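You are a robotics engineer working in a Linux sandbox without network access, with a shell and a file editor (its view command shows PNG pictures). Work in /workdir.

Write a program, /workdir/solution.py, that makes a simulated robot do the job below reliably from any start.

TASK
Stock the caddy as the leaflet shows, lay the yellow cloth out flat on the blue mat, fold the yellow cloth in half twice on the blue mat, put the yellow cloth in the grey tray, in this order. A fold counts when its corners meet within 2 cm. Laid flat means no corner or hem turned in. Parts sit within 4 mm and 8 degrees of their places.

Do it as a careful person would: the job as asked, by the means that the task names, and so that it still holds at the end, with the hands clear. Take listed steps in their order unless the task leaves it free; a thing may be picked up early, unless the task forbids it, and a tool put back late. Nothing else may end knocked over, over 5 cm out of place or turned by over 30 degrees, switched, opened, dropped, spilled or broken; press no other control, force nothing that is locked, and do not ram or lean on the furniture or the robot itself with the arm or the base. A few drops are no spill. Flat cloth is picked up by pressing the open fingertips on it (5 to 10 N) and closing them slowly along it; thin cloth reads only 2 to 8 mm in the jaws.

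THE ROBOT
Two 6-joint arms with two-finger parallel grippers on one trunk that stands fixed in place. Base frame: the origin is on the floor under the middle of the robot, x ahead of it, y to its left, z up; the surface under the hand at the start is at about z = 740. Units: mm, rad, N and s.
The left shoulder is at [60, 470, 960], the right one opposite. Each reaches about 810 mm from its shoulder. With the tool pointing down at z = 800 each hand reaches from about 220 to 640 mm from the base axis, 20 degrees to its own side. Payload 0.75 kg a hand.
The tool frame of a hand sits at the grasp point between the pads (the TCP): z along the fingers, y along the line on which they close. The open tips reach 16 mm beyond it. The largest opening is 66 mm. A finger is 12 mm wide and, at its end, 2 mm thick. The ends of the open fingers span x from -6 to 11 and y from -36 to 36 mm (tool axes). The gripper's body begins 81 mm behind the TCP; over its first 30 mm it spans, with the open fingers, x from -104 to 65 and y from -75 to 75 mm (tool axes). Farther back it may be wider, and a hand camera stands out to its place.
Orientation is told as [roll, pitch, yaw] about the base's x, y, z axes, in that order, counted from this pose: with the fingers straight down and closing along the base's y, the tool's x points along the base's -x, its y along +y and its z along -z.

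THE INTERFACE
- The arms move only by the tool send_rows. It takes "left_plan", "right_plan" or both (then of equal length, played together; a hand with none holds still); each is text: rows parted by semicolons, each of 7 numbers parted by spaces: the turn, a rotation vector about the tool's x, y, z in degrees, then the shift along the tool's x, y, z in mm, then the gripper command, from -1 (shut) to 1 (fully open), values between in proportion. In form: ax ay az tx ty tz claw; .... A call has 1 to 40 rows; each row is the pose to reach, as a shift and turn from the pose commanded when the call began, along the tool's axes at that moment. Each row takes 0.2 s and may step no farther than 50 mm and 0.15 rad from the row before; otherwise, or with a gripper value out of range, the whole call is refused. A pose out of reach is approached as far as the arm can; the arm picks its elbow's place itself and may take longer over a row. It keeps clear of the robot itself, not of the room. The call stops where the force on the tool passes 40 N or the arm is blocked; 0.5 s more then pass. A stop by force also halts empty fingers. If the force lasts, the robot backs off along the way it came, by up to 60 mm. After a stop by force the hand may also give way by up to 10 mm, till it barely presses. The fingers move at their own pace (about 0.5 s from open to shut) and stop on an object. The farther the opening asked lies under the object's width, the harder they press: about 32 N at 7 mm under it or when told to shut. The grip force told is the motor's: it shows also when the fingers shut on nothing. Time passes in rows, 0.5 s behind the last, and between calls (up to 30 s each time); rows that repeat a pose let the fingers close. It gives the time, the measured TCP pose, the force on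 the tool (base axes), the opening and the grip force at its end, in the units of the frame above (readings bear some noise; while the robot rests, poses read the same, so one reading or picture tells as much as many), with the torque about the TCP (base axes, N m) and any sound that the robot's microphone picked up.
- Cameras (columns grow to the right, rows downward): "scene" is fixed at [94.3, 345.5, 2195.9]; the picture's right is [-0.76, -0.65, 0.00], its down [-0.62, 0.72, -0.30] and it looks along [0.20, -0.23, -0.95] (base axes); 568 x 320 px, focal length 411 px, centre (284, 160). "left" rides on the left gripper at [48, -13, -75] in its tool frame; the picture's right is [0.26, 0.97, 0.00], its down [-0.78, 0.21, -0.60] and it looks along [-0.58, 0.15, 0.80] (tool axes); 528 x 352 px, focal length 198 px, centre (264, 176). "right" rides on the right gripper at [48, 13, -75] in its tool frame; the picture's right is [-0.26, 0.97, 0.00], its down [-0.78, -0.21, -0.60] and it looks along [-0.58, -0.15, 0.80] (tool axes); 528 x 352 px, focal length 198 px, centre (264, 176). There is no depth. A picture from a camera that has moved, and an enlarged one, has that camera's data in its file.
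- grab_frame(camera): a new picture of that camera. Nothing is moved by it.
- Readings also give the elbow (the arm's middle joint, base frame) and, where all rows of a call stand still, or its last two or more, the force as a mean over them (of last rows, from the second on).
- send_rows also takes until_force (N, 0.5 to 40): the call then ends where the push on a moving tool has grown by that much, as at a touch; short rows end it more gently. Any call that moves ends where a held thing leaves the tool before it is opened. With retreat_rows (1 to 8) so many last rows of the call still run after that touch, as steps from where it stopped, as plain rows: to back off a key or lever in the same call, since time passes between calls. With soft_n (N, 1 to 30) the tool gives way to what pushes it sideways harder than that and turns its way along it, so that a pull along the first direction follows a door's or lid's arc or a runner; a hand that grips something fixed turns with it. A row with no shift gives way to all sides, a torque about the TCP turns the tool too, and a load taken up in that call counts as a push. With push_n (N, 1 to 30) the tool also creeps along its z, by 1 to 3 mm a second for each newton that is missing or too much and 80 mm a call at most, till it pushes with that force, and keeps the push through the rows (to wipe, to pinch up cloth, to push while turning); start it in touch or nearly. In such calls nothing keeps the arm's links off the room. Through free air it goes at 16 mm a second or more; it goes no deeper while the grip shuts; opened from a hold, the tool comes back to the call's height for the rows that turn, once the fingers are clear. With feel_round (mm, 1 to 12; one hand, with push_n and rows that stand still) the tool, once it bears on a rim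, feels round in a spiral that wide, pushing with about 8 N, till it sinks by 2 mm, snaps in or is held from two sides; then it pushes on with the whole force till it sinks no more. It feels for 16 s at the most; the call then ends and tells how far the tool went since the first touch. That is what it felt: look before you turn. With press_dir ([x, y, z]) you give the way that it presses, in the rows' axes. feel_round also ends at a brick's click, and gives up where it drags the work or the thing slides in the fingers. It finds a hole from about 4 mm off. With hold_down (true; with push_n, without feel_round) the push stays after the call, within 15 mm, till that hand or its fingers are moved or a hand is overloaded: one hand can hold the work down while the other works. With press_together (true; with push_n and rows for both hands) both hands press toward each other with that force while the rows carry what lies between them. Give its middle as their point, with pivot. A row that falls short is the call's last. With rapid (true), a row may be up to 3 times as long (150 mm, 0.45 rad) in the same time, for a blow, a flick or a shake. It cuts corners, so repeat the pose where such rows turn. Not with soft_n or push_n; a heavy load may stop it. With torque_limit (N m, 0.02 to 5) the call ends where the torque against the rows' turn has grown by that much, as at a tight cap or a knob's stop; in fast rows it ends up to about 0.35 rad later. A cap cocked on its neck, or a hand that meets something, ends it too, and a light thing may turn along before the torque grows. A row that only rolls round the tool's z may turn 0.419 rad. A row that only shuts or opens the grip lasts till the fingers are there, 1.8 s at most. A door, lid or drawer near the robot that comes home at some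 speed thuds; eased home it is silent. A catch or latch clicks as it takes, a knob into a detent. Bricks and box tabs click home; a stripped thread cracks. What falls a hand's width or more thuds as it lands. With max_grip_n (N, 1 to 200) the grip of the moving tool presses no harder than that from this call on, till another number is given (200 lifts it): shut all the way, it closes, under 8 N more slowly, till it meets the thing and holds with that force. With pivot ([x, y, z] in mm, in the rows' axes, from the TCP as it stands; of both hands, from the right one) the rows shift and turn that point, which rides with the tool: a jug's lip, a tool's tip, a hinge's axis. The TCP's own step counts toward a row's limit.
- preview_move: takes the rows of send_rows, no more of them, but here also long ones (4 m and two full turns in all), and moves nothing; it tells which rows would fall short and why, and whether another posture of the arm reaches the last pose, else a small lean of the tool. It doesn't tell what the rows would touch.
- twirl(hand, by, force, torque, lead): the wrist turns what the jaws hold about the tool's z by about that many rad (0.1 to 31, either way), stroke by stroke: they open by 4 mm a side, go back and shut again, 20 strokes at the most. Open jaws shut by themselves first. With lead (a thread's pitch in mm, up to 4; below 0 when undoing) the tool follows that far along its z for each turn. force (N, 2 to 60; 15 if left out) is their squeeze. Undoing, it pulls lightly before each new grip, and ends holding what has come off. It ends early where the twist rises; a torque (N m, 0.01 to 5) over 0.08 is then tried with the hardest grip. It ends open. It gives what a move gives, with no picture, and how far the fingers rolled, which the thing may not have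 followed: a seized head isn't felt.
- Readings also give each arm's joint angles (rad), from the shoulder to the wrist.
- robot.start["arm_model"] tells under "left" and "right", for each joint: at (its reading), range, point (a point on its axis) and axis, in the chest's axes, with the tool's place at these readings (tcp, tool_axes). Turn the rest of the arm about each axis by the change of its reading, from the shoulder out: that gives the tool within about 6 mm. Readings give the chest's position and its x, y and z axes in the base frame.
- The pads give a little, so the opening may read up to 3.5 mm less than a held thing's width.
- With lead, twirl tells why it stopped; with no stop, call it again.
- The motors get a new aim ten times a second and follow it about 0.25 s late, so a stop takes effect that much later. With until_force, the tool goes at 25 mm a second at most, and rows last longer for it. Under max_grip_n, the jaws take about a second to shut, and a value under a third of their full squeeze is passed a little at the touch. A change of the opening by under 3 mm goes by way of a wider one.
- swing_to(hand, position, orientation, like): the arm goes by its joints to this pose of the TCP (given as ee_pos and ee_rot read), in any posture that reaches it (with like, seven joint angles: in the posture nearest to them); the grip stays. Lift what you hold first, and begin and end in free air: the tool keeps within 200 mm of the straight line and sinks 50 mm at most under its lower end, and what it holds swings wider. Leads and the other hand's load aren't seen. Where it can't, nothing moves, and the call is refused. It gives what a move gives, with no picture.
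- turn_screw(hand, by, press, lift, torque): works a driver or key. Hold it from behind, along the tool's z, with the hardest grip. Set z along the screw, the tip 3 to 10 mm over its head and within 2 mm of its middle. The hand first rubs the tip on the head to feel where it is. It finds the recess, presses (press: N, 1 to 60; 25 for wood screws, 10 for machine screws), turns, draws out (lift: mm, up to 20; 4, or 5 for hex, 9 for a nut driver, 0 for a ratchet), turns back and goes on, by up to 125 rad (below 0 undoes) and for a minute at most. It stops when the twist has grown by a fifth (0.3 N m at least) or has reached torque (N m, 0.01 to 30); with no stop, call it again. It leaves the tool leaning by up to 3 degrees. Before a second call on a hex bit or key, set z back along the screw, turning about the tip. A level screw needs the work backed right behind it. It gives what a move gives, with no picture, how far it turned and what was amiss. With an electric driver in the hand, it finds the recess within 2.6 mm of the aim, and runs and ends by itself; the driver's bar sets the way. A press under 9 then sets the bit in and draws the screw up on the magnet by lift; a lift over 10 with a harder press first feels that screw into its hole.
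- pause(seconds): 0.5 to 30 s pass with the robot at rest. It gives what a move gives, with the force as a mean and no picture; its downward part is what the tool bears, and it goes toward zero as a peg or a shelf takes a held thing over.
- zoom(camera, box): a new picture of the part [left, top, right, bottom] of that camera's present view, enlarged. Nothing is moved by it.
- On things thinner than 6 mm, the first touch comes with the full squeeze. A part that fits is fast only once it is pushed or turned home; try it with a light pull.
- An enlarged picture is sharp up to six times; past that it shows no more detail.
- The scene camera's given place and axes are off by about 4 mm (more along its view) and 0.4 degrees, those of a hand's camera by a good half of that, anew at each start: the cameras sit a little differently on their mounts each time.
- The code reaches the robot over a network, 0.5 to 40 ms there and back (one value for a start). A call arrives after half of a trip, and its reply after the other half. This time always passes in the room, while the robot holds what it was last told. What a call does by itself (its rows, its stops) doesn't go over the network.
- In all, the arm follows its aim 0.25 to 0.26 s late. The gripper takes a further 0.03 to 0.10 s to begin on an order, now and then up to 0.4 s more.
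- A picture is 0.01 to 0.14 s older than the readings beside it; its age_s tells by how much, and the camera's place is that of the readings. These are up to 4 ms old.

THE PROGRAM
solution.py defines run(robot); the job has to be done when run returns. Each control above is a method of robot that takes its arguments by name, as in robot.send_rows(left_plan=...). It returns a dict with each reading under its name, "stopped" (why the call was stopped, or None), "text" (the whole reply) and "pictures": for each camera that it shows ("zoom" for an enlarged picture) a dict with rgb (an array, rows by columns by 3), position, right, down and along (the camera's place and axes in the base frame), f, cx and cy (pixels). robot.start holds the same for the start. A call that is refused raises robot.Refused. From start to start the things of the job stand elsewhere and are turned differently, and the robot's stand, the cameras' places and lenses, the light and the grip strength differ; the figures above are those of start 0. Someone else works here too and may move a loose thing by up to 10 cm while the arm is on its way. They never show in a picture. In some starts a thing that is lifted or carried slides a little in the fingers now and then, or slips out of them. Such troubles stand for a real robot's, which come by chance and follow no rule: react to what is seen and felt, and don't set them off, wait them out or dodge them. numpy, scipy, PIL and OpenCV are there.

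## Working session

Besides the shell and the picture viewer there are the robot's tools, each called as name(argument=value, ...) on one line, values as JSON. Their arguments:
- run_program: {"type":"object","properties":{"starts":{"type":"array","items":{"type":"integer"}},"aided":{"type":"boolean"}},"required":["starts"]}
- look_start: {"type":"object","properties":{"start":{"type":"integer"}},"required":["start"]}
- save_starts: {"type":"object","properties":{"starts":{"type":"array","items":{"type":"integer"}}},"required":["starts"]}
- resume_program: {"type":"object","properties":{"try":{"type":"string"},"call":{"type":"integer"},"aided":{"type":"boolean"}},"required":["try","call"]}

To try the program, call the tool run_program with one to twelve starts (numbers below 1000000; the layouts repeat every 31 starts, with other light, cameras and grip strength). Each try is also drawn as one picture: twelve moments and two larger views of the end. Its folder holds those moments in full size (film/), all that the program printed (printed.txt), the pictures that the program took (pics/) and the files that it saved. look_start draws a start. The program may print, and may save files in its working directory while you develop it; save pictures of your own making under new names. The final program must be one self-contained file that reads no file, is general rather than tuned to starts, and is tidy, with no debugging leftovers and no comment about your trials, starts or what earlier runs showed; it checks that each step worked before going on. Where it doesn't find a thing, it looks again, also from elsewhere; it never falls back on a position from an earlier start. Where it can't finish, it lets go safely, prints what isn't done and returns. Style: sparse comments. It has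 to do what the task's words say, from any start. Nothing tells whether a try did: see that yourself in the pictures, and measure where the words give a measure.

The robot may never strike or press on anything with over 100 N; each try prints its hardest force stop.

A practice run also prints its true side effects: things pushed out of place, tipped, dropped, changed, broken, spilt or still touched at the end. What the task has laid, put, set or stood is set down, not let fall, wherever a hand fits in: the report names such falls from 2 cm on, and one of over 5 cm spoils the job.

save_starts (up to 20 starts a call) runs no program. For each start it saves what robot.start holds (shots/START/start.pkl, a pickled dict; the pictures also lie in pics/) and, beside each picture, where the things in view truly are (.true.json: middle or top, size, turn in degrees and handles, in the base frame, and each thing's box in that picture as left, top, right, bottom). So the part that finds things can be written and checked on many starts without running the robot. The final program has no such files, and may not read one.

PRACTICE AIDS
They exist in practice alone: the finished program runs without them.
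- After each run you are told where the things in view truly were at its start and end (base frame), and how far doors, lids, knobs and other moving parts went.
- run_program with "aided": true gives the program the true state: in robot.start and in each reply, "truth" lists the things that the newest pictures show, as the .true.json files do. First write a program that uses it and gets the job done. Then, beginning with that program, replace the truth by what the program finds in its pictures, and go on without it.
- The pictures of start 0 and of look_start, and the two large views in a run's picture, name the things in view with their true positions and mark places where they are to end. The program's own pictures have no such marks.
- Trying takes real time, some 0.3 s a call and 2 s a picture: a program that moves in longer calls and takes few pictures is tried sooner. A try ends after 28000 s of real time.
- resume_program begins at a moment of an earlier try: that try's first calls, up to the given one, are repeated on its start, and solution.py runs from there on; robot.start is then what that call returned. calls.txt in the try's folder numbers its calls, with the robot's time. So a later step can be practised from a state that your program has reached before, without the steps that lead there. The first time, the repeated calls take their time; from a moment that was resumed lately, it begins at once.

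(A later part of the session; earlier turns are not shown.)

```bash
cd /workdir; cat > solution.py <<'E'
import numpy as np, time
def proj(p,X):
    d=np.array(X,float)-p['position']
    return np.array([d@p['right'],d@p['down']])/(d@p['along'])*p['f']+[p['cx'],p['cy']]
def run(robot):
    s=robot.start
    print([m for m in dir(robot) if not m.startswith('__')])
    T={t['name']:t for t in s['truth']} if isinstance(s['truth'],list) else s['truth']
    print(s['truth'])
    p=s['pictures']['scene']
    m=T['blue mat']['top']
    for X,r in [([m[0]+340,m[1],873],90),(T['cleaning caddy']['centre'],48),(T['yellow cloth']['centre'],48),([550,300,790],90)]:
        u,v=proj(p,X)
        box=[max(0,int(u-r)),max(0,int(v-r)),min(568,int(u+r)),min(320,int(v+r))]
        t=time.time()
        z=robot.zoom(camera='scene',box=box)
        print(box,time.time()-t,z['text'],{k:{a:(b if a!='rgb' else b.shape) for a,b in q.items()} for k,q in z['pictures'].items()}, z.keys())
    r=robot.send_rows(left_plan='0 0 0 0 0 -20 1')
    print(r['text'],r['pictures'].keys(), r.keys())
    r=robot.preview_move(left_plan='0 0 0 -600 0 0 1')
    print(r)
    r=robot.pause(seconds=0.5)
    print(r['text'],r.keys())
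    r=robot.grab_frame(camera='left')
    print(r['text'],r.keys())
E
```

```text
(no output)
```

run_program(starts=[3], aided=true)

```text
start 3: the program ran to its end; ended at 2 s after 8 calls; force stops 0; side effects: none; picture: runs/002_start3/film.png
truly, at the start (base frame, mm): cleaning caddy middle [363.0, 351.0, 757.0], turned -80.0 degrees; alcohol dispenser middle [622.0, 277.0, 789.0], turned -150.0 degrees; flux remover can middle [510.0, 383.0, 802.0], turned -119.0 degrees; lacquer bottle middle [603.0, 381.0, 786.0], turned 161.0 degrees; swab tube middle [482.0, 142.0, 794.0], turned 99.0 degrees; flux bottle middle [541.0, 144.0, 792.0], turned -13.0 degrees; solder tube middle [509.0, 77.0, 782.0], turned 125.0 degrees; yellow cloth middle [604.0, -382.0, 755.0], its own corners [[565.0, -408.0, 741.0], [613.0, -458.0, 752.0], [699.0, -316.0, 741.0], [566.0, -328.0, 741.0]], 25% lying open; blue mat top [425.0, 10.0, 742.0], turned -90.0 degrees; clean tray top [358.0, -325.0, 744.0], turned -90.0 degrees; grey tray middle [358.0, -325.0, 750.0], turned -90.0 degrees
truly, at the end (base frame, mm): cleaning caddy middle [363.0, 351.0, 757.0], turned -80.0 degrees; alcohol dispenser middle [622.0, 277.0, 789.0], turned -150.0 degrees; flux remover can middle [510.0, 383.0, 802.0], turned -119.0 degrees; lacquer bottle middle [603.0, 381.0, 786.0], turned 161.0 degrees; swab tube middle [482.0, 142.0, 794.0], turned 99.0 degrees; flux bottle middle [541.0, 144.0, 792.0], turned -13.0 degrees; solder tube middle [509.0, 77.0, 782.0], turned 125.0 degrees; yellow cloth middle [604.0, -382.0, 755.0], its own corners [[565.0, -408.0, 741.0], [613.0, -458.0, 752.0], [699.0, -316.0, 741.0], [566.0, -328.0, 741.0]], 25% lying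 open; blue mat top [425.0, 10.0, 742.0], turned -90.0 degrees; clean tray top [358.0, -325.0, 744.0], turned -90.0 degrees; grey tray middle [358.0, -325.0, 750.0], turned -90.0 degrees
e', 'centre': [603.0, 381.0, 786.0], 'size': [38.0, 38.0, 92.0], 'yaw': 161.0, 'tilt': 0, 'foot_top_z': [740.0, 832.0]}, {'name': 'swab tube', 'centre': [482.0, 142.0, 794.0], 'size': [34.0, 34.0, 104.0], 'yaw': 99.0, 'tilt': 0, 'foot_top_z': [742.0, 846.0]}, {'name': 'flux bottle', 'centre': [541.0, 144.0, 792.0], 'size': [27.0, 27.0, 100.0], 'yaw': -13.0, 'tilt': 0, 'foot_top_z': [742.0, 842.0]}, {'name': 'solder tube', 'centre': [509.0, 77.0, 782.0], 'size': [22.0, 22.0, 80.0], 'yaw': 125.0, 'tilt': 0, 'foot_top_z': [742.0, 822.0]}, {'name': 'yellow cloth', 'centre': [604.0, -382.0, 755.0], 'corners': [[513.0, -406.0, 746.0], [584.0, -459.0, 741.0], [730.0, -343.0, 741.0], [625.0, -295.0, 745.0]], 'top_z': 790.0, 'own_corners': [[565.0, -408.0, 741.0], [613.0, -458.0, 752.0], [699.0, -316.0, 741.0], [566.0, -328.0, 741.0]], 'lies_open': 0.25}, {'name': 'blue mat', 'top': [425.0, 10.0, 742.0], 'size': [390.0, 390.0], 'yaw': -90.0}, {'name': 'clean tray', 'top': [358.0, -325.0, 744.0], 'size': [209.0, 209.0], 'yaw': -90.0}, {'name': 'grey tray', 'centre': [358.0, -325.0, 750.0], 'size': [215.0, 215.0, 20.0], 'yaw': -90.0, 'tilt': 0, 'foot_top_z': [740.0, 760.0]}], 'pictures': {}}
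time_s: 2.0
left_ee_pos: [321.8, 718.5, 1001.5]
left_ee_rot: [-0.028, 0.033, 0.002]
left_contact_force: [-0.3, 1.0, -3.1]
left_mean force: [0.16, 0.29, -3.09]
left_wrist_torque: [0.08, -0.12, -0.03]
left_finger_gap: 65.9
left_gripper_force: 0.1
left_joint angles: [-0.757, 0.051, 0.0, 1.705, -0.003, 1.428, -0.757]
left_elbow: [114.2, 520.9, 1256.8]
right_ee_pos: [328.9, -127.3, 1005.2]
right_ee_rot: [-0.01, 0.009, 0.005]
right_contact_force: [-0.2, -1.2, 0.1]
right_mean force: [-0.62, -0.74, -0.31]
right_wrist_torque: [0.08, 0.01, -0.02]
right_finger_gap: 65.9
right_gripper_force: 0.0
right_joint angles: [0.906, 0.279, 0.0, 1.382, 0.002, 1.496, 0.899]
right_elbow: [146.0, -360.2, 1232.0]
chest position: [0.0, 0.1, 960.0]
chest axes: [[1.0, 0.0, 0.0], [0.0, 1.0, 0.0], [0.0, 0.0, 1.0]] dict_keys(['stopped', 'text', 'time_s', 'left_ee_pos', 'left_ee_rot', 'left_contact_force', 'left_mean force', 'left_wrist_torque', 'left_finger_gap', 'left_gripper_force', 'left_joint angles', 'left_elbow', 'right_ee_pos', 'right_ee_rot', 'right_contact_force', 'right_mean force', 'right_wrist_torque', 'right_finger_gap', 'right_gripper_force', 'right_joint angles', 'right_elbow', 'chest position', 'chest axes', 'truth', 'pictures'])
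taken dict_keys(['stopped', 'text', 'taken', 'truth', 'pictures'])
```

```bash
cd /workdir; ls -R runs/002_start3; cut -c1-700 runs/002_start3/printed.txt | grep -v '^right_\|^chest' | head -24; cat runs/002_start3/calls.txt
```

```text
runs/002_start3:
calls.txt
film
film.png
pics
printed.txt
solution.py

runs/002_start3/film:
00_0s.png
01_0s.png
02_0s.png
03_0s.png
04_0s.png
05_0s.png
06_2s.png
07_2s.png
08_2s.png
09_2s.png
10_2s.png
11_2s.png

runs/002_start3/pics:
000_left.json
000_left.png
000_right.json
000_right.png
000_scene.json
000_scene.png
001_zoom.json
001_zoom.png
002_zoom.json
002_zoom.png
003_zoom.json
003_zoom.png
004_zoom.json
004_zoom.png
008_left.json
008_left.png
['Refused', '_answer', '_n', 'start']
[{'name': 'cleaning caddy', 'centre': [363.0, 351.0, 757.0], 'size': [190.0, 124.0, 34.0], 'yaw': -80.0, 'tilt': 0, 'foot_top_z': [740.0, 774.0]}, {'name': 'alcohol dispenser', 'centre': [622.0, 277.0, 789.0], 'size': [52.0, 52.0, 98.0], 'yaw': -150.0, 'tilt': 0, 'foot_top_z': [740.0, 838.0]}, {'name': 'flux remover can', 'centre': [510.0, 383.0, 802.0], 'size': [42.0, 42.0, 125.0], 'yaw': -119.0, 'tilt': 0, 'foot_top_z': [740.0, 865.0]}, {'name': 'lacquer bottle', 'centre': [603.0, 381.0, 786.0], 'size': [38.0, 38.0, 92.0], 'yaw': 161.0, 'tilt': 0, 'foot_top_z': [740.0, 832.0]}, {'name': 'swab tube', 'centre': [482.0, 142.0, 794.0], 'size': [34.0, 34.0, 104.0], 'yaw': 99.0, 'tilt': 0, 'foot
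[205, 0, 385, 140] 0.5167379379272461 2.29 times; it has an f, cx and cy of its own {'zoom': {'position': array([  77.2,  234.4, 1930.5]), 'right': array([-0.2632, -0.9647,  0.    ]), 'down': array([-0.9149,  0.2497, -0.3172]), 'along': array([ 0.306 , -0.0835, -0.9484]), 'f': 883.3, 'cx': 258.9, 'cy': 365.7, 'age_s': 0.02, 'rgb': (320, 568, 3)}} dict_keys(['stopped', 'text', '2.29 times; it has an f, cx and cy of its own', 'truth', 'pictures'])
[175, 157, 271, 253] 0.4788789749145508 3.33 times; it has an f, cx and cy of its own {'zoom': {'position': array([  77.2,  234.4, 1930.5]), 'right': array([-0.2632, -0.9647,  0.    ]), 'down': array([-0.9149,  0.2497, -0.3172]), 'along': array([ 0.306 , -0.0835, -0.9484]), 'f': 1288.2, 'cx': 487.3, 'cy': 10.0, 'age_s': 0.046, 'rgb': (320, 568, 3)}} dict_keys(['stopped', 'text', '3.33 times; it has an f, cx and cy of its own', 'truth', 'pictures'])
[368, 35, 464, 131] 0.42372894287109375 3.33 times; it has an f, cx and cy of its own {'zoom': {'position': array([  77.2,  234.4, 1930.5]), 'right': array([-0.2632, -0.9647,  0.    ]), 'down': array([-0.9149,  0.2497, -0.3172]), 'along': array([ 0.306 , -0.0835, -0.9484]), 'f': 1288.2, 'cx': -156.0, 'cy': 416.7, 'age_s': 0.029, 'rgb': (320, 568, 3)}} dict_keys(['stopped', 'text', '3.33 times; it has an f, cx and cy of its own', 'truth', 'pictures'])
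[134, 52, 314, 232] 0.44791364669799805 1.78 times; it has an f, cx and cy of its own {'zoom': {'position': array([  77.2,  234.4, 1930.5]), 'right': array([-0.2632, -0.9647,  0.    ]), 'down': array([-0.9149,  0.2497, -0.3172]), 'along': array([ 0.306 , -0.0835, -0.9484]), 'f': 687.0, 'cx': 390.7, 'cy': 192.0, 'age_s': 0.036, 'rgb': (320, 568, 3)}} dict_keys(['stopped', 'text', '1.78 times; it has an f, cx and cy of its own', 'truth', 'pictures'])
time_s: 0.9
left_ee_pos: [321.9, 718.2, 1000.8]
left_ee_rot: [-0.028, 0.033, 0.002]
left_contact_force: [1.5, -0.3, -3.7]
left_wrist_torque: [0.06, -0.12, 0.01]
left_finger_gap: 65.9
left_gripper_force: 0.1
left_joint angles: [-0.757, 0.052, 0.0, 1.709, -0.003, 1.426, -0.757]
left_elbow: [114.1, 522.1, 1256.8]
left joints allow a turn about the tool's z of: [2.269, -3.665]
{'stopped': None, 'text': 'left hand would fall short: row 1 (row 1: the arm is stretched; short by 375.0 mm and 0.0 rad; no clear posture reaches the last pose from here)', 'left hand would fall short': 'row 1 (row 1: the arm is stretched; short by 375.0 mm and 0.0 rad; no clear posture reaches the last pose from here)', 'truth': [{'name': 'cleaning caddy', 'centre': [363.0, 351.0, 757.0], 'size': [190.0, 124.0, 34.0], 'yaw': -80.0, 'tilt': 0, 'foot_top_z': [740.0, 774.0]}, {'name': 'alcohol dispenser', 'centre': [622.0, 277.0, 789.0], 'size': [52.0, 52.0, 98.0], 'yaw': -150.0, 'tilt': 0, 'foot_top_z': [740.0, 838.0]}, {'name': 'flux remover can', 'centre': [510.0, 383.0, 802.0], 'size': [4
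time_s: 2.0
left_ee_pos: [321.8, 718.5, 1001.5]
left_ee_rot: [-0.028, 0.033, 0.002]
left_contact_force: [-0.3, 1.0, -3.1]
left_mean force: [0.16, 0.29, -3.09]
left_wrist_torque: [0.08, -0.12, -0.03]
left_finger_gap: 65.9
1 0.0 s zoom
2 0.1 s zoom
3 0.1 s zoom
4 0.2 s zoom
5 0.9 s send_rows
6 1.0 s preview_move
7 2.0 s pause
8 2.0 s grab_frame
```

```bash
cd /workdir; cat > mont.py <<'E'
import sys,cv2,numpy as np
# usage: mont.py out cols scale files...
out,cols,sc=sys.argv[1],int(sys.argv[2]),float(sys.argv[3])
ims=[]
for f in sys.argv[4:]:
    im=cv2.imread(f); im=cv2.resize(im,None,fx=sc,fy=sc,interpolation=cv2.INTER_CUBIC if sc>1 else cv2.INTER_AREA)
    cv2.putText(im,'/'.join(f.split('/')[-1:])[:-4],(2,12),0,0.4,(0,0,255),1)
    ims.append(im)
h=max(i.shape[0] for i in ims);w=max(i.shape[1] for i in ims)
rows=-(-len(ims)//cols)
M=np.zeros((rows*h,cols*w,3),np.uint8)
for k,i in enumerate(ims): M[k//cols*h:k//cols*h+i.shape[0],k%cols*w:k%cols*w+i.shape[1]]=i
cv2.imwrite(out,M)
E
python3 mont.py v/a.png 2 1.5 runs/002_start3/pics/00[1-4]_zoom.png
```

```text
(no output)
```

View /workdir/v/a.png

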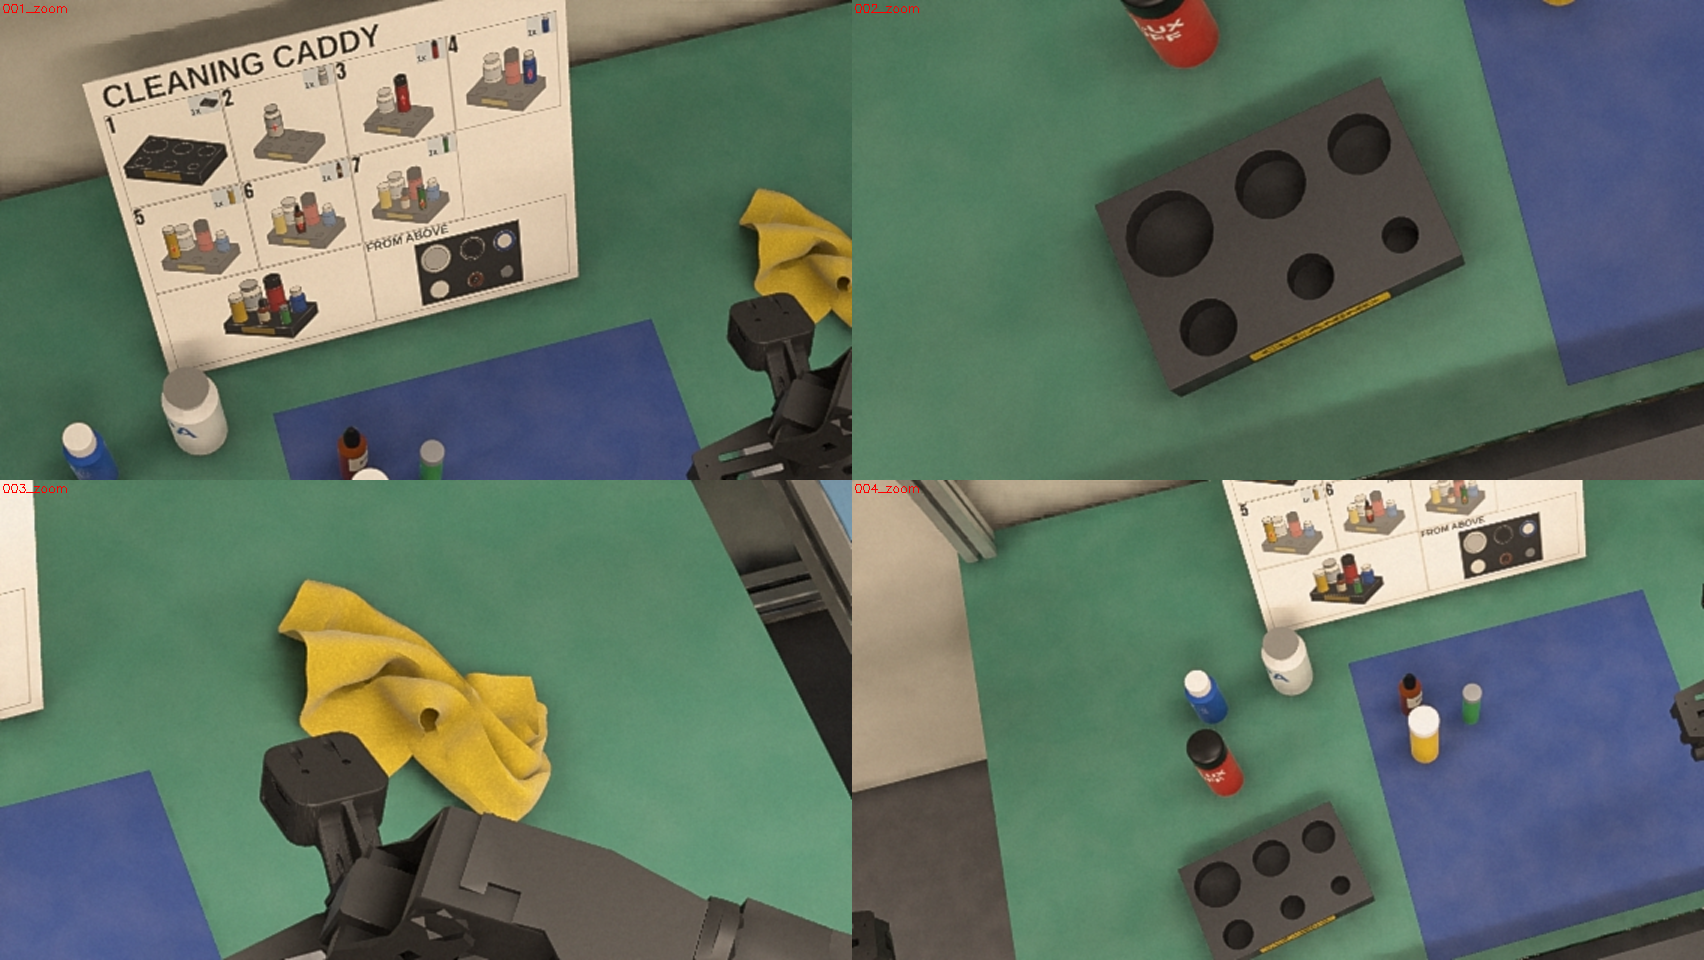

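```bash
cd /workdir; cat > solution.py <<'E'
import numpy as np, time, os
def proj(p,X):
    d=np.array(X,float)-p['position']
    return np.array([d@p['right'],d@p['down']])/(d@p['along'])*p['f']+[p['cx'],p['cy']]
def run(robot):
    s=robot.start
    T={t['name']:t for t in s['truth']}
    p=s['pictures']['scene']
    m=T['blue mat']['top']
    t=time.time()
    r=robot.swing_to(hand='left',position=[200,800,1050],orientation=[0,0,1.0])
    print(r['text'],time.time()-t)
    r=robot.swing_to(hand='right',position=[250,-650,1050],orientation=[0,0,-0.7])
    print(r['text'],time.time()-t)
    L=[[m[0]+290,m[1]+100,790],[m[0]+290,m[1]-100,790],[m[0]+350,m[1]+100,900],[m[0]+350,m[1]-100,900]]
    for X in L+[T[n]['centre'] for n in ['cleaning caddy','alcohol dispenser','flux remover can','lacquer bottle','swab tube','flux bottle','solder tube','yellow cloth']]:
        u,v=proj(p,X)
        u=int(np.clip(u,47,568-47));v=int(np.clip(v,27,320-27))
        z=robot.zoom(camera='scene',box=[u-47,v-27,u+47,v+27])
E
```

```text
(no output)
```

run_program(starts=[13,10,17], aided=true)

```text
start 13: the program ran to its end; ended at 6 s after 14 calls; force stops 0; side effects: none; picture: runs/003_start13/film.png
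truly, at the start (base frame, mm): cleaning caddy middle [360.0, 319.0, 758.0], turned 120.0 degrees; alcohol dispenser middle [431.0, 597.0, 789.0], turned -103.0 degrees; flux remover can middle [525.0, 367.0, 802.0], turned 30.0 degrees; lacquer bottle middle [596.0, 516.0, 786.0], turned 160.0 degrees; swab tube middle [506.0, 296.0, 792.0], turned 72.0 degrees; flux bottle middle [621.0, 342.0, 790.0], turned 119.0 degrees; solder tube middle [465.0, 464.0, 780.0], turned 126.0 degrees; yellow cloth middle [608.0, -252.0, 756.0], its own corners [[563.0, -282.0, 741.0], [618.0, -332.0, 752.0], [685.0, -167.0, 741.0], [555.0, -216.0, 741.0]], 26% lying open; blue mat top [425.0, 60.0, 742.0], turned -90.0 degrees; clean tray top [358.0, -275.0, 744.0], turned -90.0 degrees; grey tray middle [358.0, -275.0, 750.0], turned -90.0 degrees
truly, at the end (base frame, mm): cleaning caddy middle [360.0, 319.0, 758.0], turned 120.0 degrees; alcohol dispenser middle [431.0, 597.0, 789.0], turned -103.0 degrees; flux remover can middle [525.0, 367.0, 802.0], turned 30.0 degrees; lacquer bottle middle [596.0, 516.0, 786.0], turned 160.0 degrees; swab tube middle [506.0, 296.0, 792.0], turned 72.0 degrees; flux bottle middle [621.0, 342.0, 790.0], turned 119.0 degrees; solder tube middle [465.0, 464.0, 780.0], turned 126.0 degrees; yellow cloth middle [608.0, -252.0, 756.0], its own corners [[563.0, -282.0, 741.0], [618.0, -332.0, 752.0], [685.0, -167.0, 741.0], [555.0, -216.0, 741.0]], 26% lying open; blue mat top [425.0, 60.0, 742.0], turned -90.0 degrees; clean tray top [358.0, -275.0, 744.0], turned -90.0 degrees
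time_s: 2.7
left_ee_pos: [200.7, 801.3, 1041.3]
left_ee_rot: [-0.004, 0.022, 0.999]
left_contact_force: [1.6, 3.3, 0.1]
left_wrist_torque: [0.12, -0.02, 0.0]
left_finger_gap: 66.0
left_gripper_force: 0.1
left_joint angles: [-1.168, 0.019, 0.0, 1.611, -0.002, 1.536, -0.171]
left_elbow: [86.0, 530.1, 1259.0]
right_ee_pos: [282.0, -58.3, 1039.7]
right_ee_rot: [-0.015, 0.009, 0.003]
right_contact_force: [-0.5, 0.5, -0.9]
right_wrist_torque: [0.1, -0.09, -0.01]
right_finger_gap: 66.0
right_gripper_force: 0.1
right_joint angles: [1.077, 0.403, 0.0, 1.08, 0.0, 1.676, 1.073]
right_elbow: [141.8, -318.0, 1213.0]
chest position: [-0.0, 0.0, 959.8]
chest axes: [[1.0, 0.0001, 0.0], [-0.0001, 1.0, 0.0], [0.0, 0.0, 1.0]] 2.3440089225769043
time_s: 5.5
left_ee_pos: [200.6, 800.9, 1041.4]
left_ee_rot: [-0.004, 0.024, 0.999]
left_contact_force: [1.9, 3.5, -0.3]
left_wrist_torque: [0.13, -0.04, 0.0]
left_finger_gap: 66.0
left_gripper_force: 0.0
left_joint angles: [-1.168, 0.019, 0.0, 1.613, -0.002, 1.536, -0.171]
left_elbow: [86.0, 530.1, 1259.0]
right_ee_pos: [250.6, -650.3, 1046.2]
right_ee_rot: [0.0, 0.021, -0.7]
right_contact_force: [3.2, -2.6, 2.3]
right_wrist_torque: [0.09, 0.16, 0.01]
right_finger_gap: 66.0
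right_gripper_force: 0.0
right_joint angles: [-0.756, -0.304, 0.0, 1.936, -0.002, 1.531, -0.058]
right_elbow: [36.0, -448.0, 1263.9]
chest position: [-0.0, 0.0, 959.8]
chest axes: [[1.0, 0.0, 0.0], [0.0, 1.0, 0.0], [0.0, 0.0, 1.0]] 4.435007810592651

start 10: the program ran to its end; ended at 4 s after 14 calls; force stops 0; side effects: none; picture: runs/003_start10/film.png
truly, at the start (base frame, mm): cleaning caddy middle [376.0, 188.0, 758.0], turned 84.0 degrees; alcohol dispenser middle [496.0, 259.0, 789.0], turned 85.0 degrees; flux remover can middle [465.0, 361.0, 802.0], turned -80.0 degrees; lacquer bottle middle [290.0, 352.0, 786.0], turned -48.0 degrees; swab tube middle [489.0, 48.0, 794.0], turned 156.0 degrees; flux bottle middle [532.0, 374.0, 790.0], turned 36.0 degrees; solder tube middle [670.0, 302.0, 780.0], turned 67.0 degrees; yellow cloth middle [617.0, -385.0, 755.0], its own corners [[570.0, -421.0, 740.0], [638.0, -447.0, 741.0], [705.0, -300.0, 741.0], [569.0, -328.0, 741.0]], 27% lying open; blue mat top [425.0, -40.0, 742.0], turned -90.0 degrees; clean tray top [358.0, -375.0, 744.0], turned -90.0 degrees; grey tray middle [358.0, -375.0, 750.0], turned -90.0 degrees
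truly, at the end (base frame, mm): cleaning caddy middle [376.0, 188.0, 758.0], turned 84.0 degrees; alcohol dispenser middle [496.0, 259.0, 789.0], turned 85.0 degrees; flux remover can middle [465.0, 361.0, 802.0], turned -80.0 degrees; lacquer bottle middle [290.0, 352.0, 786.0], turned -48.0 degrees; swab tube middle [489.0, 48.0, 794.0], turned 156.0 degrees; flux bottle middle [532.0, 374.0, 790.0], turned 36.0 degrees; solder tube middle [670.0, 302.0, 780.0], turned 67.0 degrees; yellow cloth middle [617.0, -385.0, 755.0], its own corners [[570.0, -421.0, 740.0], [638.0, -447.0, 741.0], [705.0, -300.0, 741.0], [569.0, -328.0, 741.0]], 27% lying open; blue mat top [425.0, -40.0, 742.0], turned -90.0 degrees; clean tray top [358.0, -375.0, 744.0], turned -90.0 degrees; grey tray middle [358.0, -375.0, 750.0], turned -90.0 degrees
time_s: 1.3
left_ee_pos: [200.8, 800.8, 1041.0]
left_ee_rot: [-0.004, 0.03, 0.995]
left_contact_force: [3.7, 6.8, 1.9]
left_wrist_torque: [-0.12, 0.1, -0.01]
left_finger_gap: 66.0
left_gripper_force: 0.0
left_joint angles: [-1.168, 0.021, 0.0, 1.609, -0.002, 1.541, -0.173]
left_elbow: [86.2, 530.8, 1259.1]
right_ee_pos: [315.0, -159.1, 1038.8]
right_ee_rot: [-0.011, 0.011, 0.005]
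right_contact_force: [0.3, 0.6, -0.7]
right_wrist_torque: [-0.02, -0.03, -0.01]
right_finger_gap: 66.0
right_gripper_force: 0.0
right_joint angles: [0.883, 0.155, 0.0, 1.445, 0.002, 1.555, 0.878]
right_elbow: [127.1, -388.9, 1247.0]
chest position: [0.1, -0.1, 960.1]
chest axes: [[1.0, 0.0001, 0.0], [-0.0001, 1.0, 0.0], [0.0, 0.0, 1.0]] 1.155663013458252
time_s: 3.8
left_ee_pos: [200.8, 800.5, 1041.0]
left_ee_rot: [-0.004, 0.03, 0.995]
left_contact_force: [1.9, 4.1, 1.5]
left_wrist_torque: [-0.07, 0.06, -0.02]
left_finger_gap: 66.0
left_gripper_force: 0.1
left_joint angles: [-1.168, 0.021, 0.0, 1.611, -0.002, 1.541, -0.173]
left_elbow: [85.9, 530.0, 1259.0]
right_ee_pos: [250.7, -650.2, 1045.6]
right_ee_rot: [0.002, 0.019, -0.695]
right_contact_force: [4.1, -1.6, 2.3]
right_wrist_torque: [0.1, 0.17, -0.02]
right_finger_gap: 66.0
right_gripper_force: 0.0
right_joint angles: [-0.757, -0.305, 0.0, 1.937, 0.0, 1.529, -0.065]
right_elbow: [35.9, -446.8, 1264.1]
chest position: [0.1, -0.1, 960.1]
chest axes: [[1.0, 0.0, 0.0], [0.0, 1.0, 0.0], [0.0, 0.0, 1.0]] 3.38371205329895

start 17: the program ran to its end; ended at 4 s after 14 calls; force stops 0; side effects: none; picture: runs/003_start17/film.png
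truly, at the start (base frame, mm): cleaning caddy middle [357.0, 138.0, 758.0], turned -87.0 degrees; alcohol dispenser middle [517.0, 249.0, 789.0], turned 45.0 degrees; flux remover can middle [506.0, 17.0, 804.0], turned -148.0 degrees; lacquer bottle middle [538.0, 156.0, 786.0], turned 132.0 degrees; swab tube middle [593.0, 377.0, 792.0], turned -51.0 degrees; flux bottle middle [653.0, 171.0, 790.0], turned 33.0 degrees; solder tube middle [446.0, 397.0, 780.0], turned -171.0 degrees; yellow cloth middle [620.0, -470.0, 755.0], its own corners [[562.0, -480.0, 741.0], [601.0, -548.0, 754.0], [741.0, -442.0, 741.0], [598.0, -423.0, 741.0]], 26% lying open; blue mat top [425.0, -90.0, 742.0], turned -90.0 degrees; clean tray top [358.0, -425.0, 744.0], turned -90.0 degrees
truly, at the end (base frame, mm): cleaning caddy middle [357.0, 138.0, 758.0], turned -87.0 degrees; alcohol dispenser middle [517.0, 249.0, 789.0], turned 45.0 degrees; flux remover can middle [506.0, 17.0, 804.0], turned -148.0 degrees; lacquer bottle middle [538.0, 156.0, 786.0], turned 132.0 degrees; swab tube middle [593.0, 377.0, 792.0], turned -51.0 degrees; flux bottle middle [653.0, 171.0, 790.0], turned 33.0 degrees; solder tube middle [446.0, 397.0, 780.0], turned -171.0 degrees; yellow cloth middle [620.0, -470.0, 755.0], its own corners [[562.0, -480.0, 741.0], [601.0, -548.0, 754.0], [741.0, -442.0, 741.0], [598.0, -423.0, 741.0]], 26% lying open; blue mat top [425.0, -90.0, 742.0], turned -90.0 degrees; clean tray top [358.0, -425.0, 744.0], turned -90.0 degrees; grey tray middle [358.0, -425.0, 750.0], turned -90.0 degrees
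time_s: 1.4
left_ee_pos: [201.1, 800.8, 1041.3]
left_ee_rot: [-0.005, 0.028, 0.993]
left_contact_force: [2.8, 6.1, 1.5]
left_wrist_torque: [-0.14, -0.02, 0.0]
left_finger_gap: 66.0
left_gripper_force: 0.0
left_joint angles: [-1.168, 0.021, 0.0, 1.609, 0.0, 1.541, -0.176]
left_elbow: [86.0, 531.1, 1259.0]
right_ee_pos: [259.3, -127.6, 1075.3]
right_ee_rot: [-0.014, 0.009, 0.004]
right_contact_force: [-0.3, -0.6, -0.6]
right_wrist_torque: [0.03, -0.09, 0.01]
right_finger_gap: 66.0
right_gripper_force: 0.0
right_joint angles: [1.044, 0.14, 0.0, 1.344, 0.002, 1.674, 1.04]
right_elbow: [111.0, -383.1, 1249.0]
chest position: [-0.1, 0.1, 960.0]
chest axes: [[1.0, 0.0001, 0.0], [-0.0001, 1.0, 0.0], [0.0, 0.0, 1.0]] 1.2372944355010986
time_s: 4.1
left_ee_pos: [201.0, 800.5, 1041.3]
left_ee_rot: [-0.005, 0.028, 0.993]
left_contact_force: [1.0, 6.0, 0.7]
left_wrist_torque: [-0.08, 0.02, -0.01]
left_finger_gap: 66.0
left_gripper_force: 0.0
left_joint angles: [-1.168, 0.021, 0.0, 1.609, 0.0, 1.541, -0.176]
left_elbow: [86.1, 530.0, 1258.9]
right_ee_pos: [251.6, -649.2, 1045.8]
right_ee_rot: [0.0, 0.019, -0.7]
right_contact_force: [3.2, -2.9, 3.3]
right_wrist_torque: [0.1, 0.06, -0.02]
right_finger_gap: 66.0
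right_gripper_force: 0.1
right_joint angles: [-0.75, -0.304, 0.0, 1.937, -0.002, 1.527, -0.052]
right_elbow: [36.1, -448.0, 1263.9]
chest position: [-0.1, 0.1, 960.0]
chest axes: [[1.0, 0.0, 0.0], [0.0, 1.0, 0.0], [0.0, 0.0, 1.0]] 3.43276309967041
```

```bash
cd /workdir; python3 mont.py v/a.png 3 1 runs/004_start10/pics/00[3-6]_zoom.png runs/005_start17/pics/00[34]_zoom.png; python3 mont.py v/b.png 3 1 runs/003_start13/pics/00[7-9]_zoom.png runs/003_start13/pics/01[0-4]_zoom.png runs/005_start17/pics/014_zoom.png
```

```text
[ WARN:0@0.009] global loadsave.cpp:275 findDecoder imread_('runs/004_start10/pics/00[3-6]_zoom.png'): can't open/read file: check file path/integrity
Traceback (most recent call last):
  File "/workdir/mont.py", line 6, in <module>
    im=cv2.imread(f); im=cv2.resize(im,None,fx=sc,fy=sc,interpolation=cv2.INTER_CUBIC if sc>1 else cv2.INTER_AREA)
                         ~~~~~~~~~~^^^^^^^^^^^^^^^^^^^^^^^^^^^^^^^^^^^^^^^^^^^^^^^^^^^^^^^^^^^^^^^^^^^^^^^^^^^^^^^
cv2.error: OpenCV(4.12.0) /io/opencv/modules/imgproc/src/resize.cpp:4208: error: (-215:Assertion failed) !ssize.empty() in function 'resize'

[ WARN:0@0.045] global loadsave.cpp:275 findDecoder imread_('runs/005_start17/pics/014_zoom.png'): can't open/read file: check file path/integrity
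Traceback (most recent call last):
  File "/workdir/mont.py", line 6, in <module>
    im=cv2.imread(f); im=cv2.resize(im,None,fx=sc,fy=sc,interpolation=cv2.INTER_CUBIC if sc>1 else cv2.INTER_AREA)
                         ~~~~~~~~~~^^^^^^^^^^^^^^^^^^^^^^^^^^^^^^^^^^^^^^^^^^^^^^^^^^^^^^^^^^^^^^^^^^^^^^^^^^^^^^^
cv2.error: OpenCV(4.12.0) /io/opencv/modules/imgproc/src/resize.cpp:4208: error: (-215:Assertion failed) !ssize.empty() in function 'resize'
```

View /workdir/v/a.png

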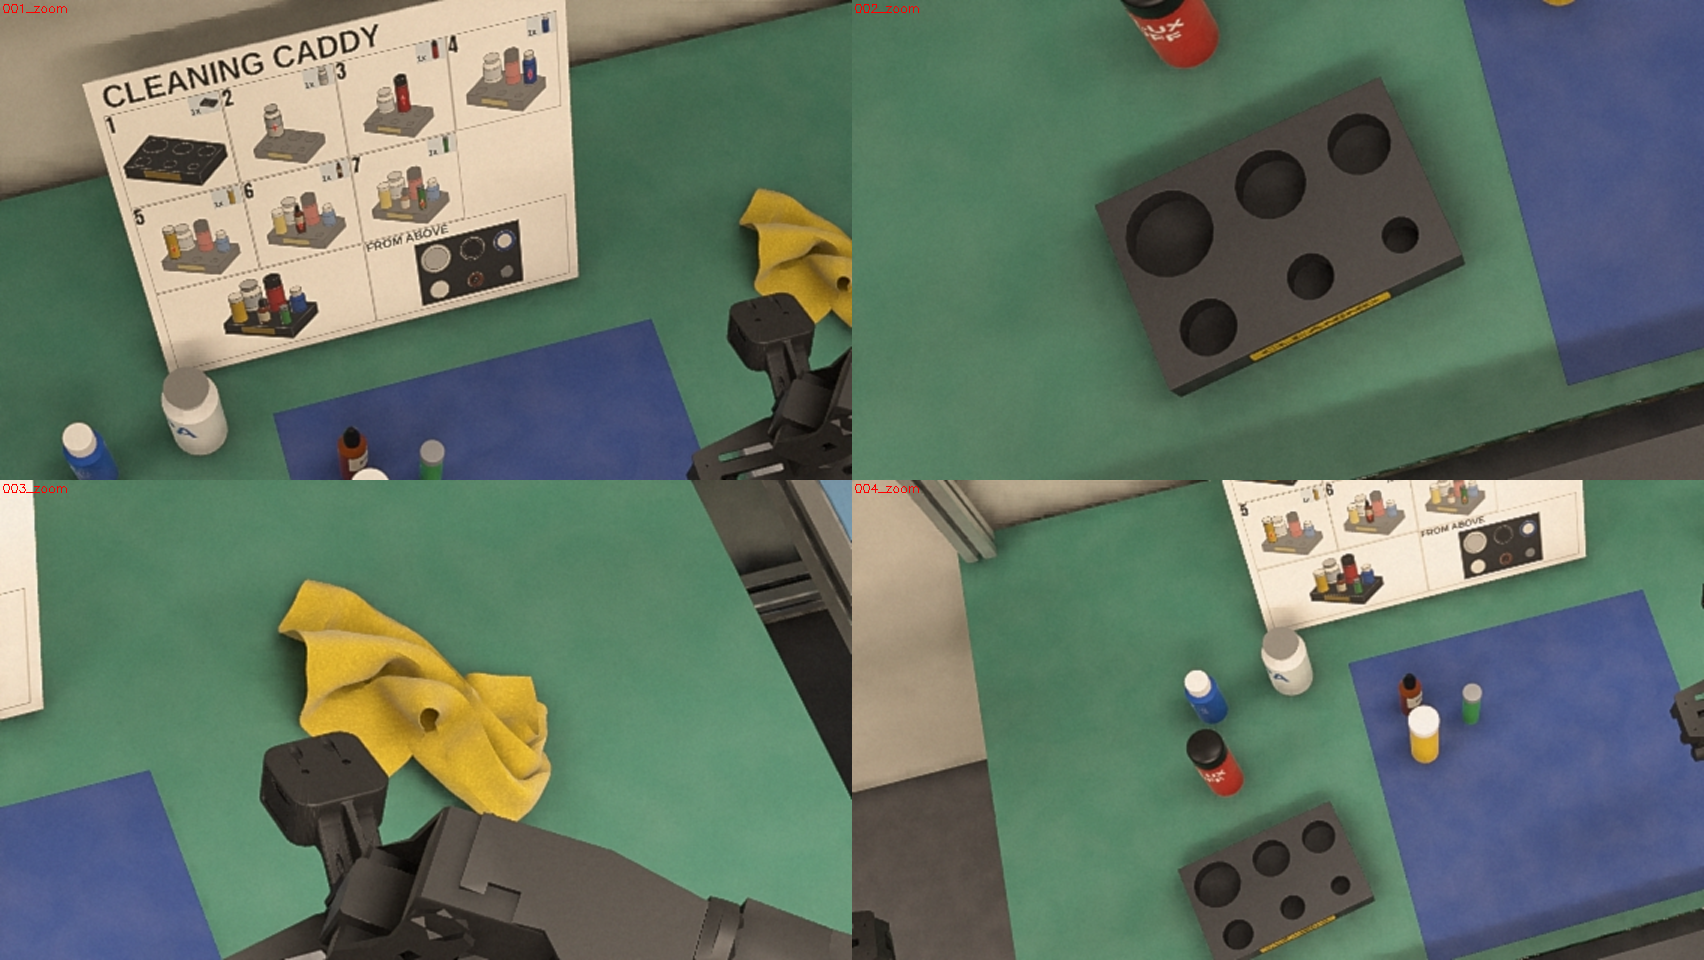

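View /workdir/v/b.png

```text
The path /workdir/v/b.png does not exist. Please provide a valid path.
```

```bash
cd /workdir; rm v/a.png; python3 mont.py v/a.png 3 1 runs/003_start10/pics/00[3-6]_zoom.png runs/003_start17/pics/00[34]_zoom.png runs/003_start13/pics/00[89]_zoom.png runs/003_start13/pics/01[03]_zoom.png runs/003_start10/pics/01[24]_zoom.png
```

```text
(no output)
```

View /workdir/v/a.png

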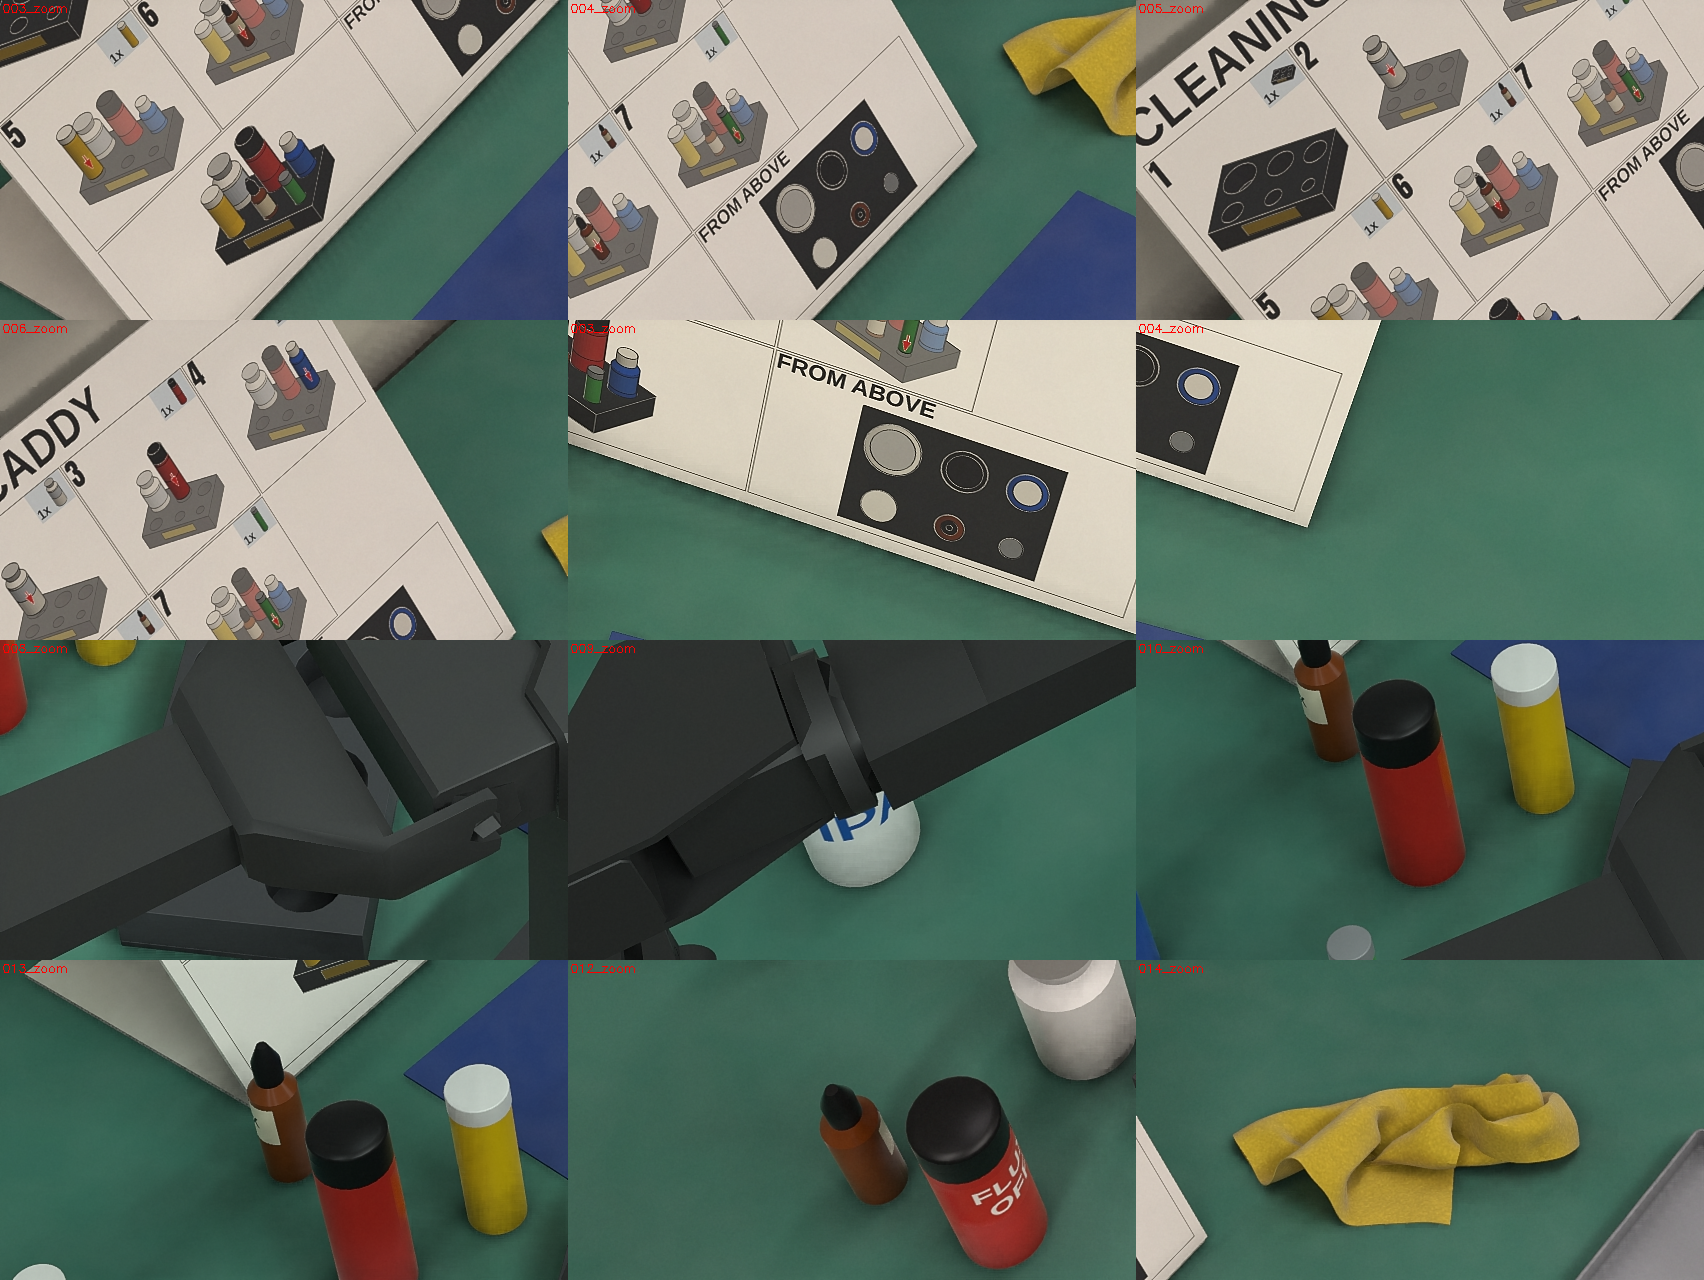

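```bash
cd /workdir; cat > dev.py <<'E'
import json,cv2,numpy as np,pickle,glob,os
def load(f):
    f=f[:-4] if f.endswith('.png') else f
    p=json.load(open(f+'.json'))
    for k in ('position','right','down','along'): p[k]=np.array(p[k],float)
    p['rgb']=cv2.imread(f+'.png')[:,:,::-1].copy()
    return p
def proj(p,X):
    d=np.array(X,float)-p['position']
    z=d@p['along']
    return np.stack([d@p['right']/z*p['f']+p['cx'],d@p['down']/z*p['f']+p['cy']],-1)
def rect(p,c,z,half,res,yaw=0):
    a=np.arange(-half,half,res)
    U,V=np.meshgrid(a,-a)
    cs,sn=np.cos(yaw),np.sin(yaw)
    X=np.stack([c[0]+cs*U-sn*V,c[1]+sn*U+cs*V,np.full_like(U,z)],-1)
    uv=proj(p,X).astype(np.float32)-.5
    return cv2.remap(p['rgb'],uv[...,0],uv[...,1],cv2.INTER_CUBIC)
def save(f,rgb): cv2.imwrite(f,np.ascontiguousarray(rgb[:,:,::-1]) if rgb.ndim==3 else rgb)
def tile(ims,cols):
    ims=[i if i.ndim==3 else np.dstack([i]*3) for i in ims]
    h=max(i.shape[0] for i in ims);w=max(i.shape[1] for i in ims)
    M=np.zeros((-(-len(ims)//cols)*h,cols*w,3),np.uint8)
    for k,i in enumerate(ims): M[k//cols*h:k//cols*h+i.shape[0],k%cols*w:k%cols*w+i.shape[1]]=i
    return M
def truth(i):
    T={}
    for c in ['scene','left','right']:
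        for t in json.load(open(f'/workdir/shots/{i}/pics/000_{c}.true.json'))['things']: T[t['name']]=t
    return T
E
python3 -c "
from dev import *
a=rect(load('runs/003_start17/pics/007_zoom'),[357,138],775,120.,.333333,np.radians(-87))
b=rect(load('runs/002_start3/pics/002_zoom'),[363,351],774,120.,.333333,np.radians(-80))
save('v/a.png',np.clip(tile([a,b],2)*2.,0,255).astype(np.uint8))
"
```

```text
(no output)
```

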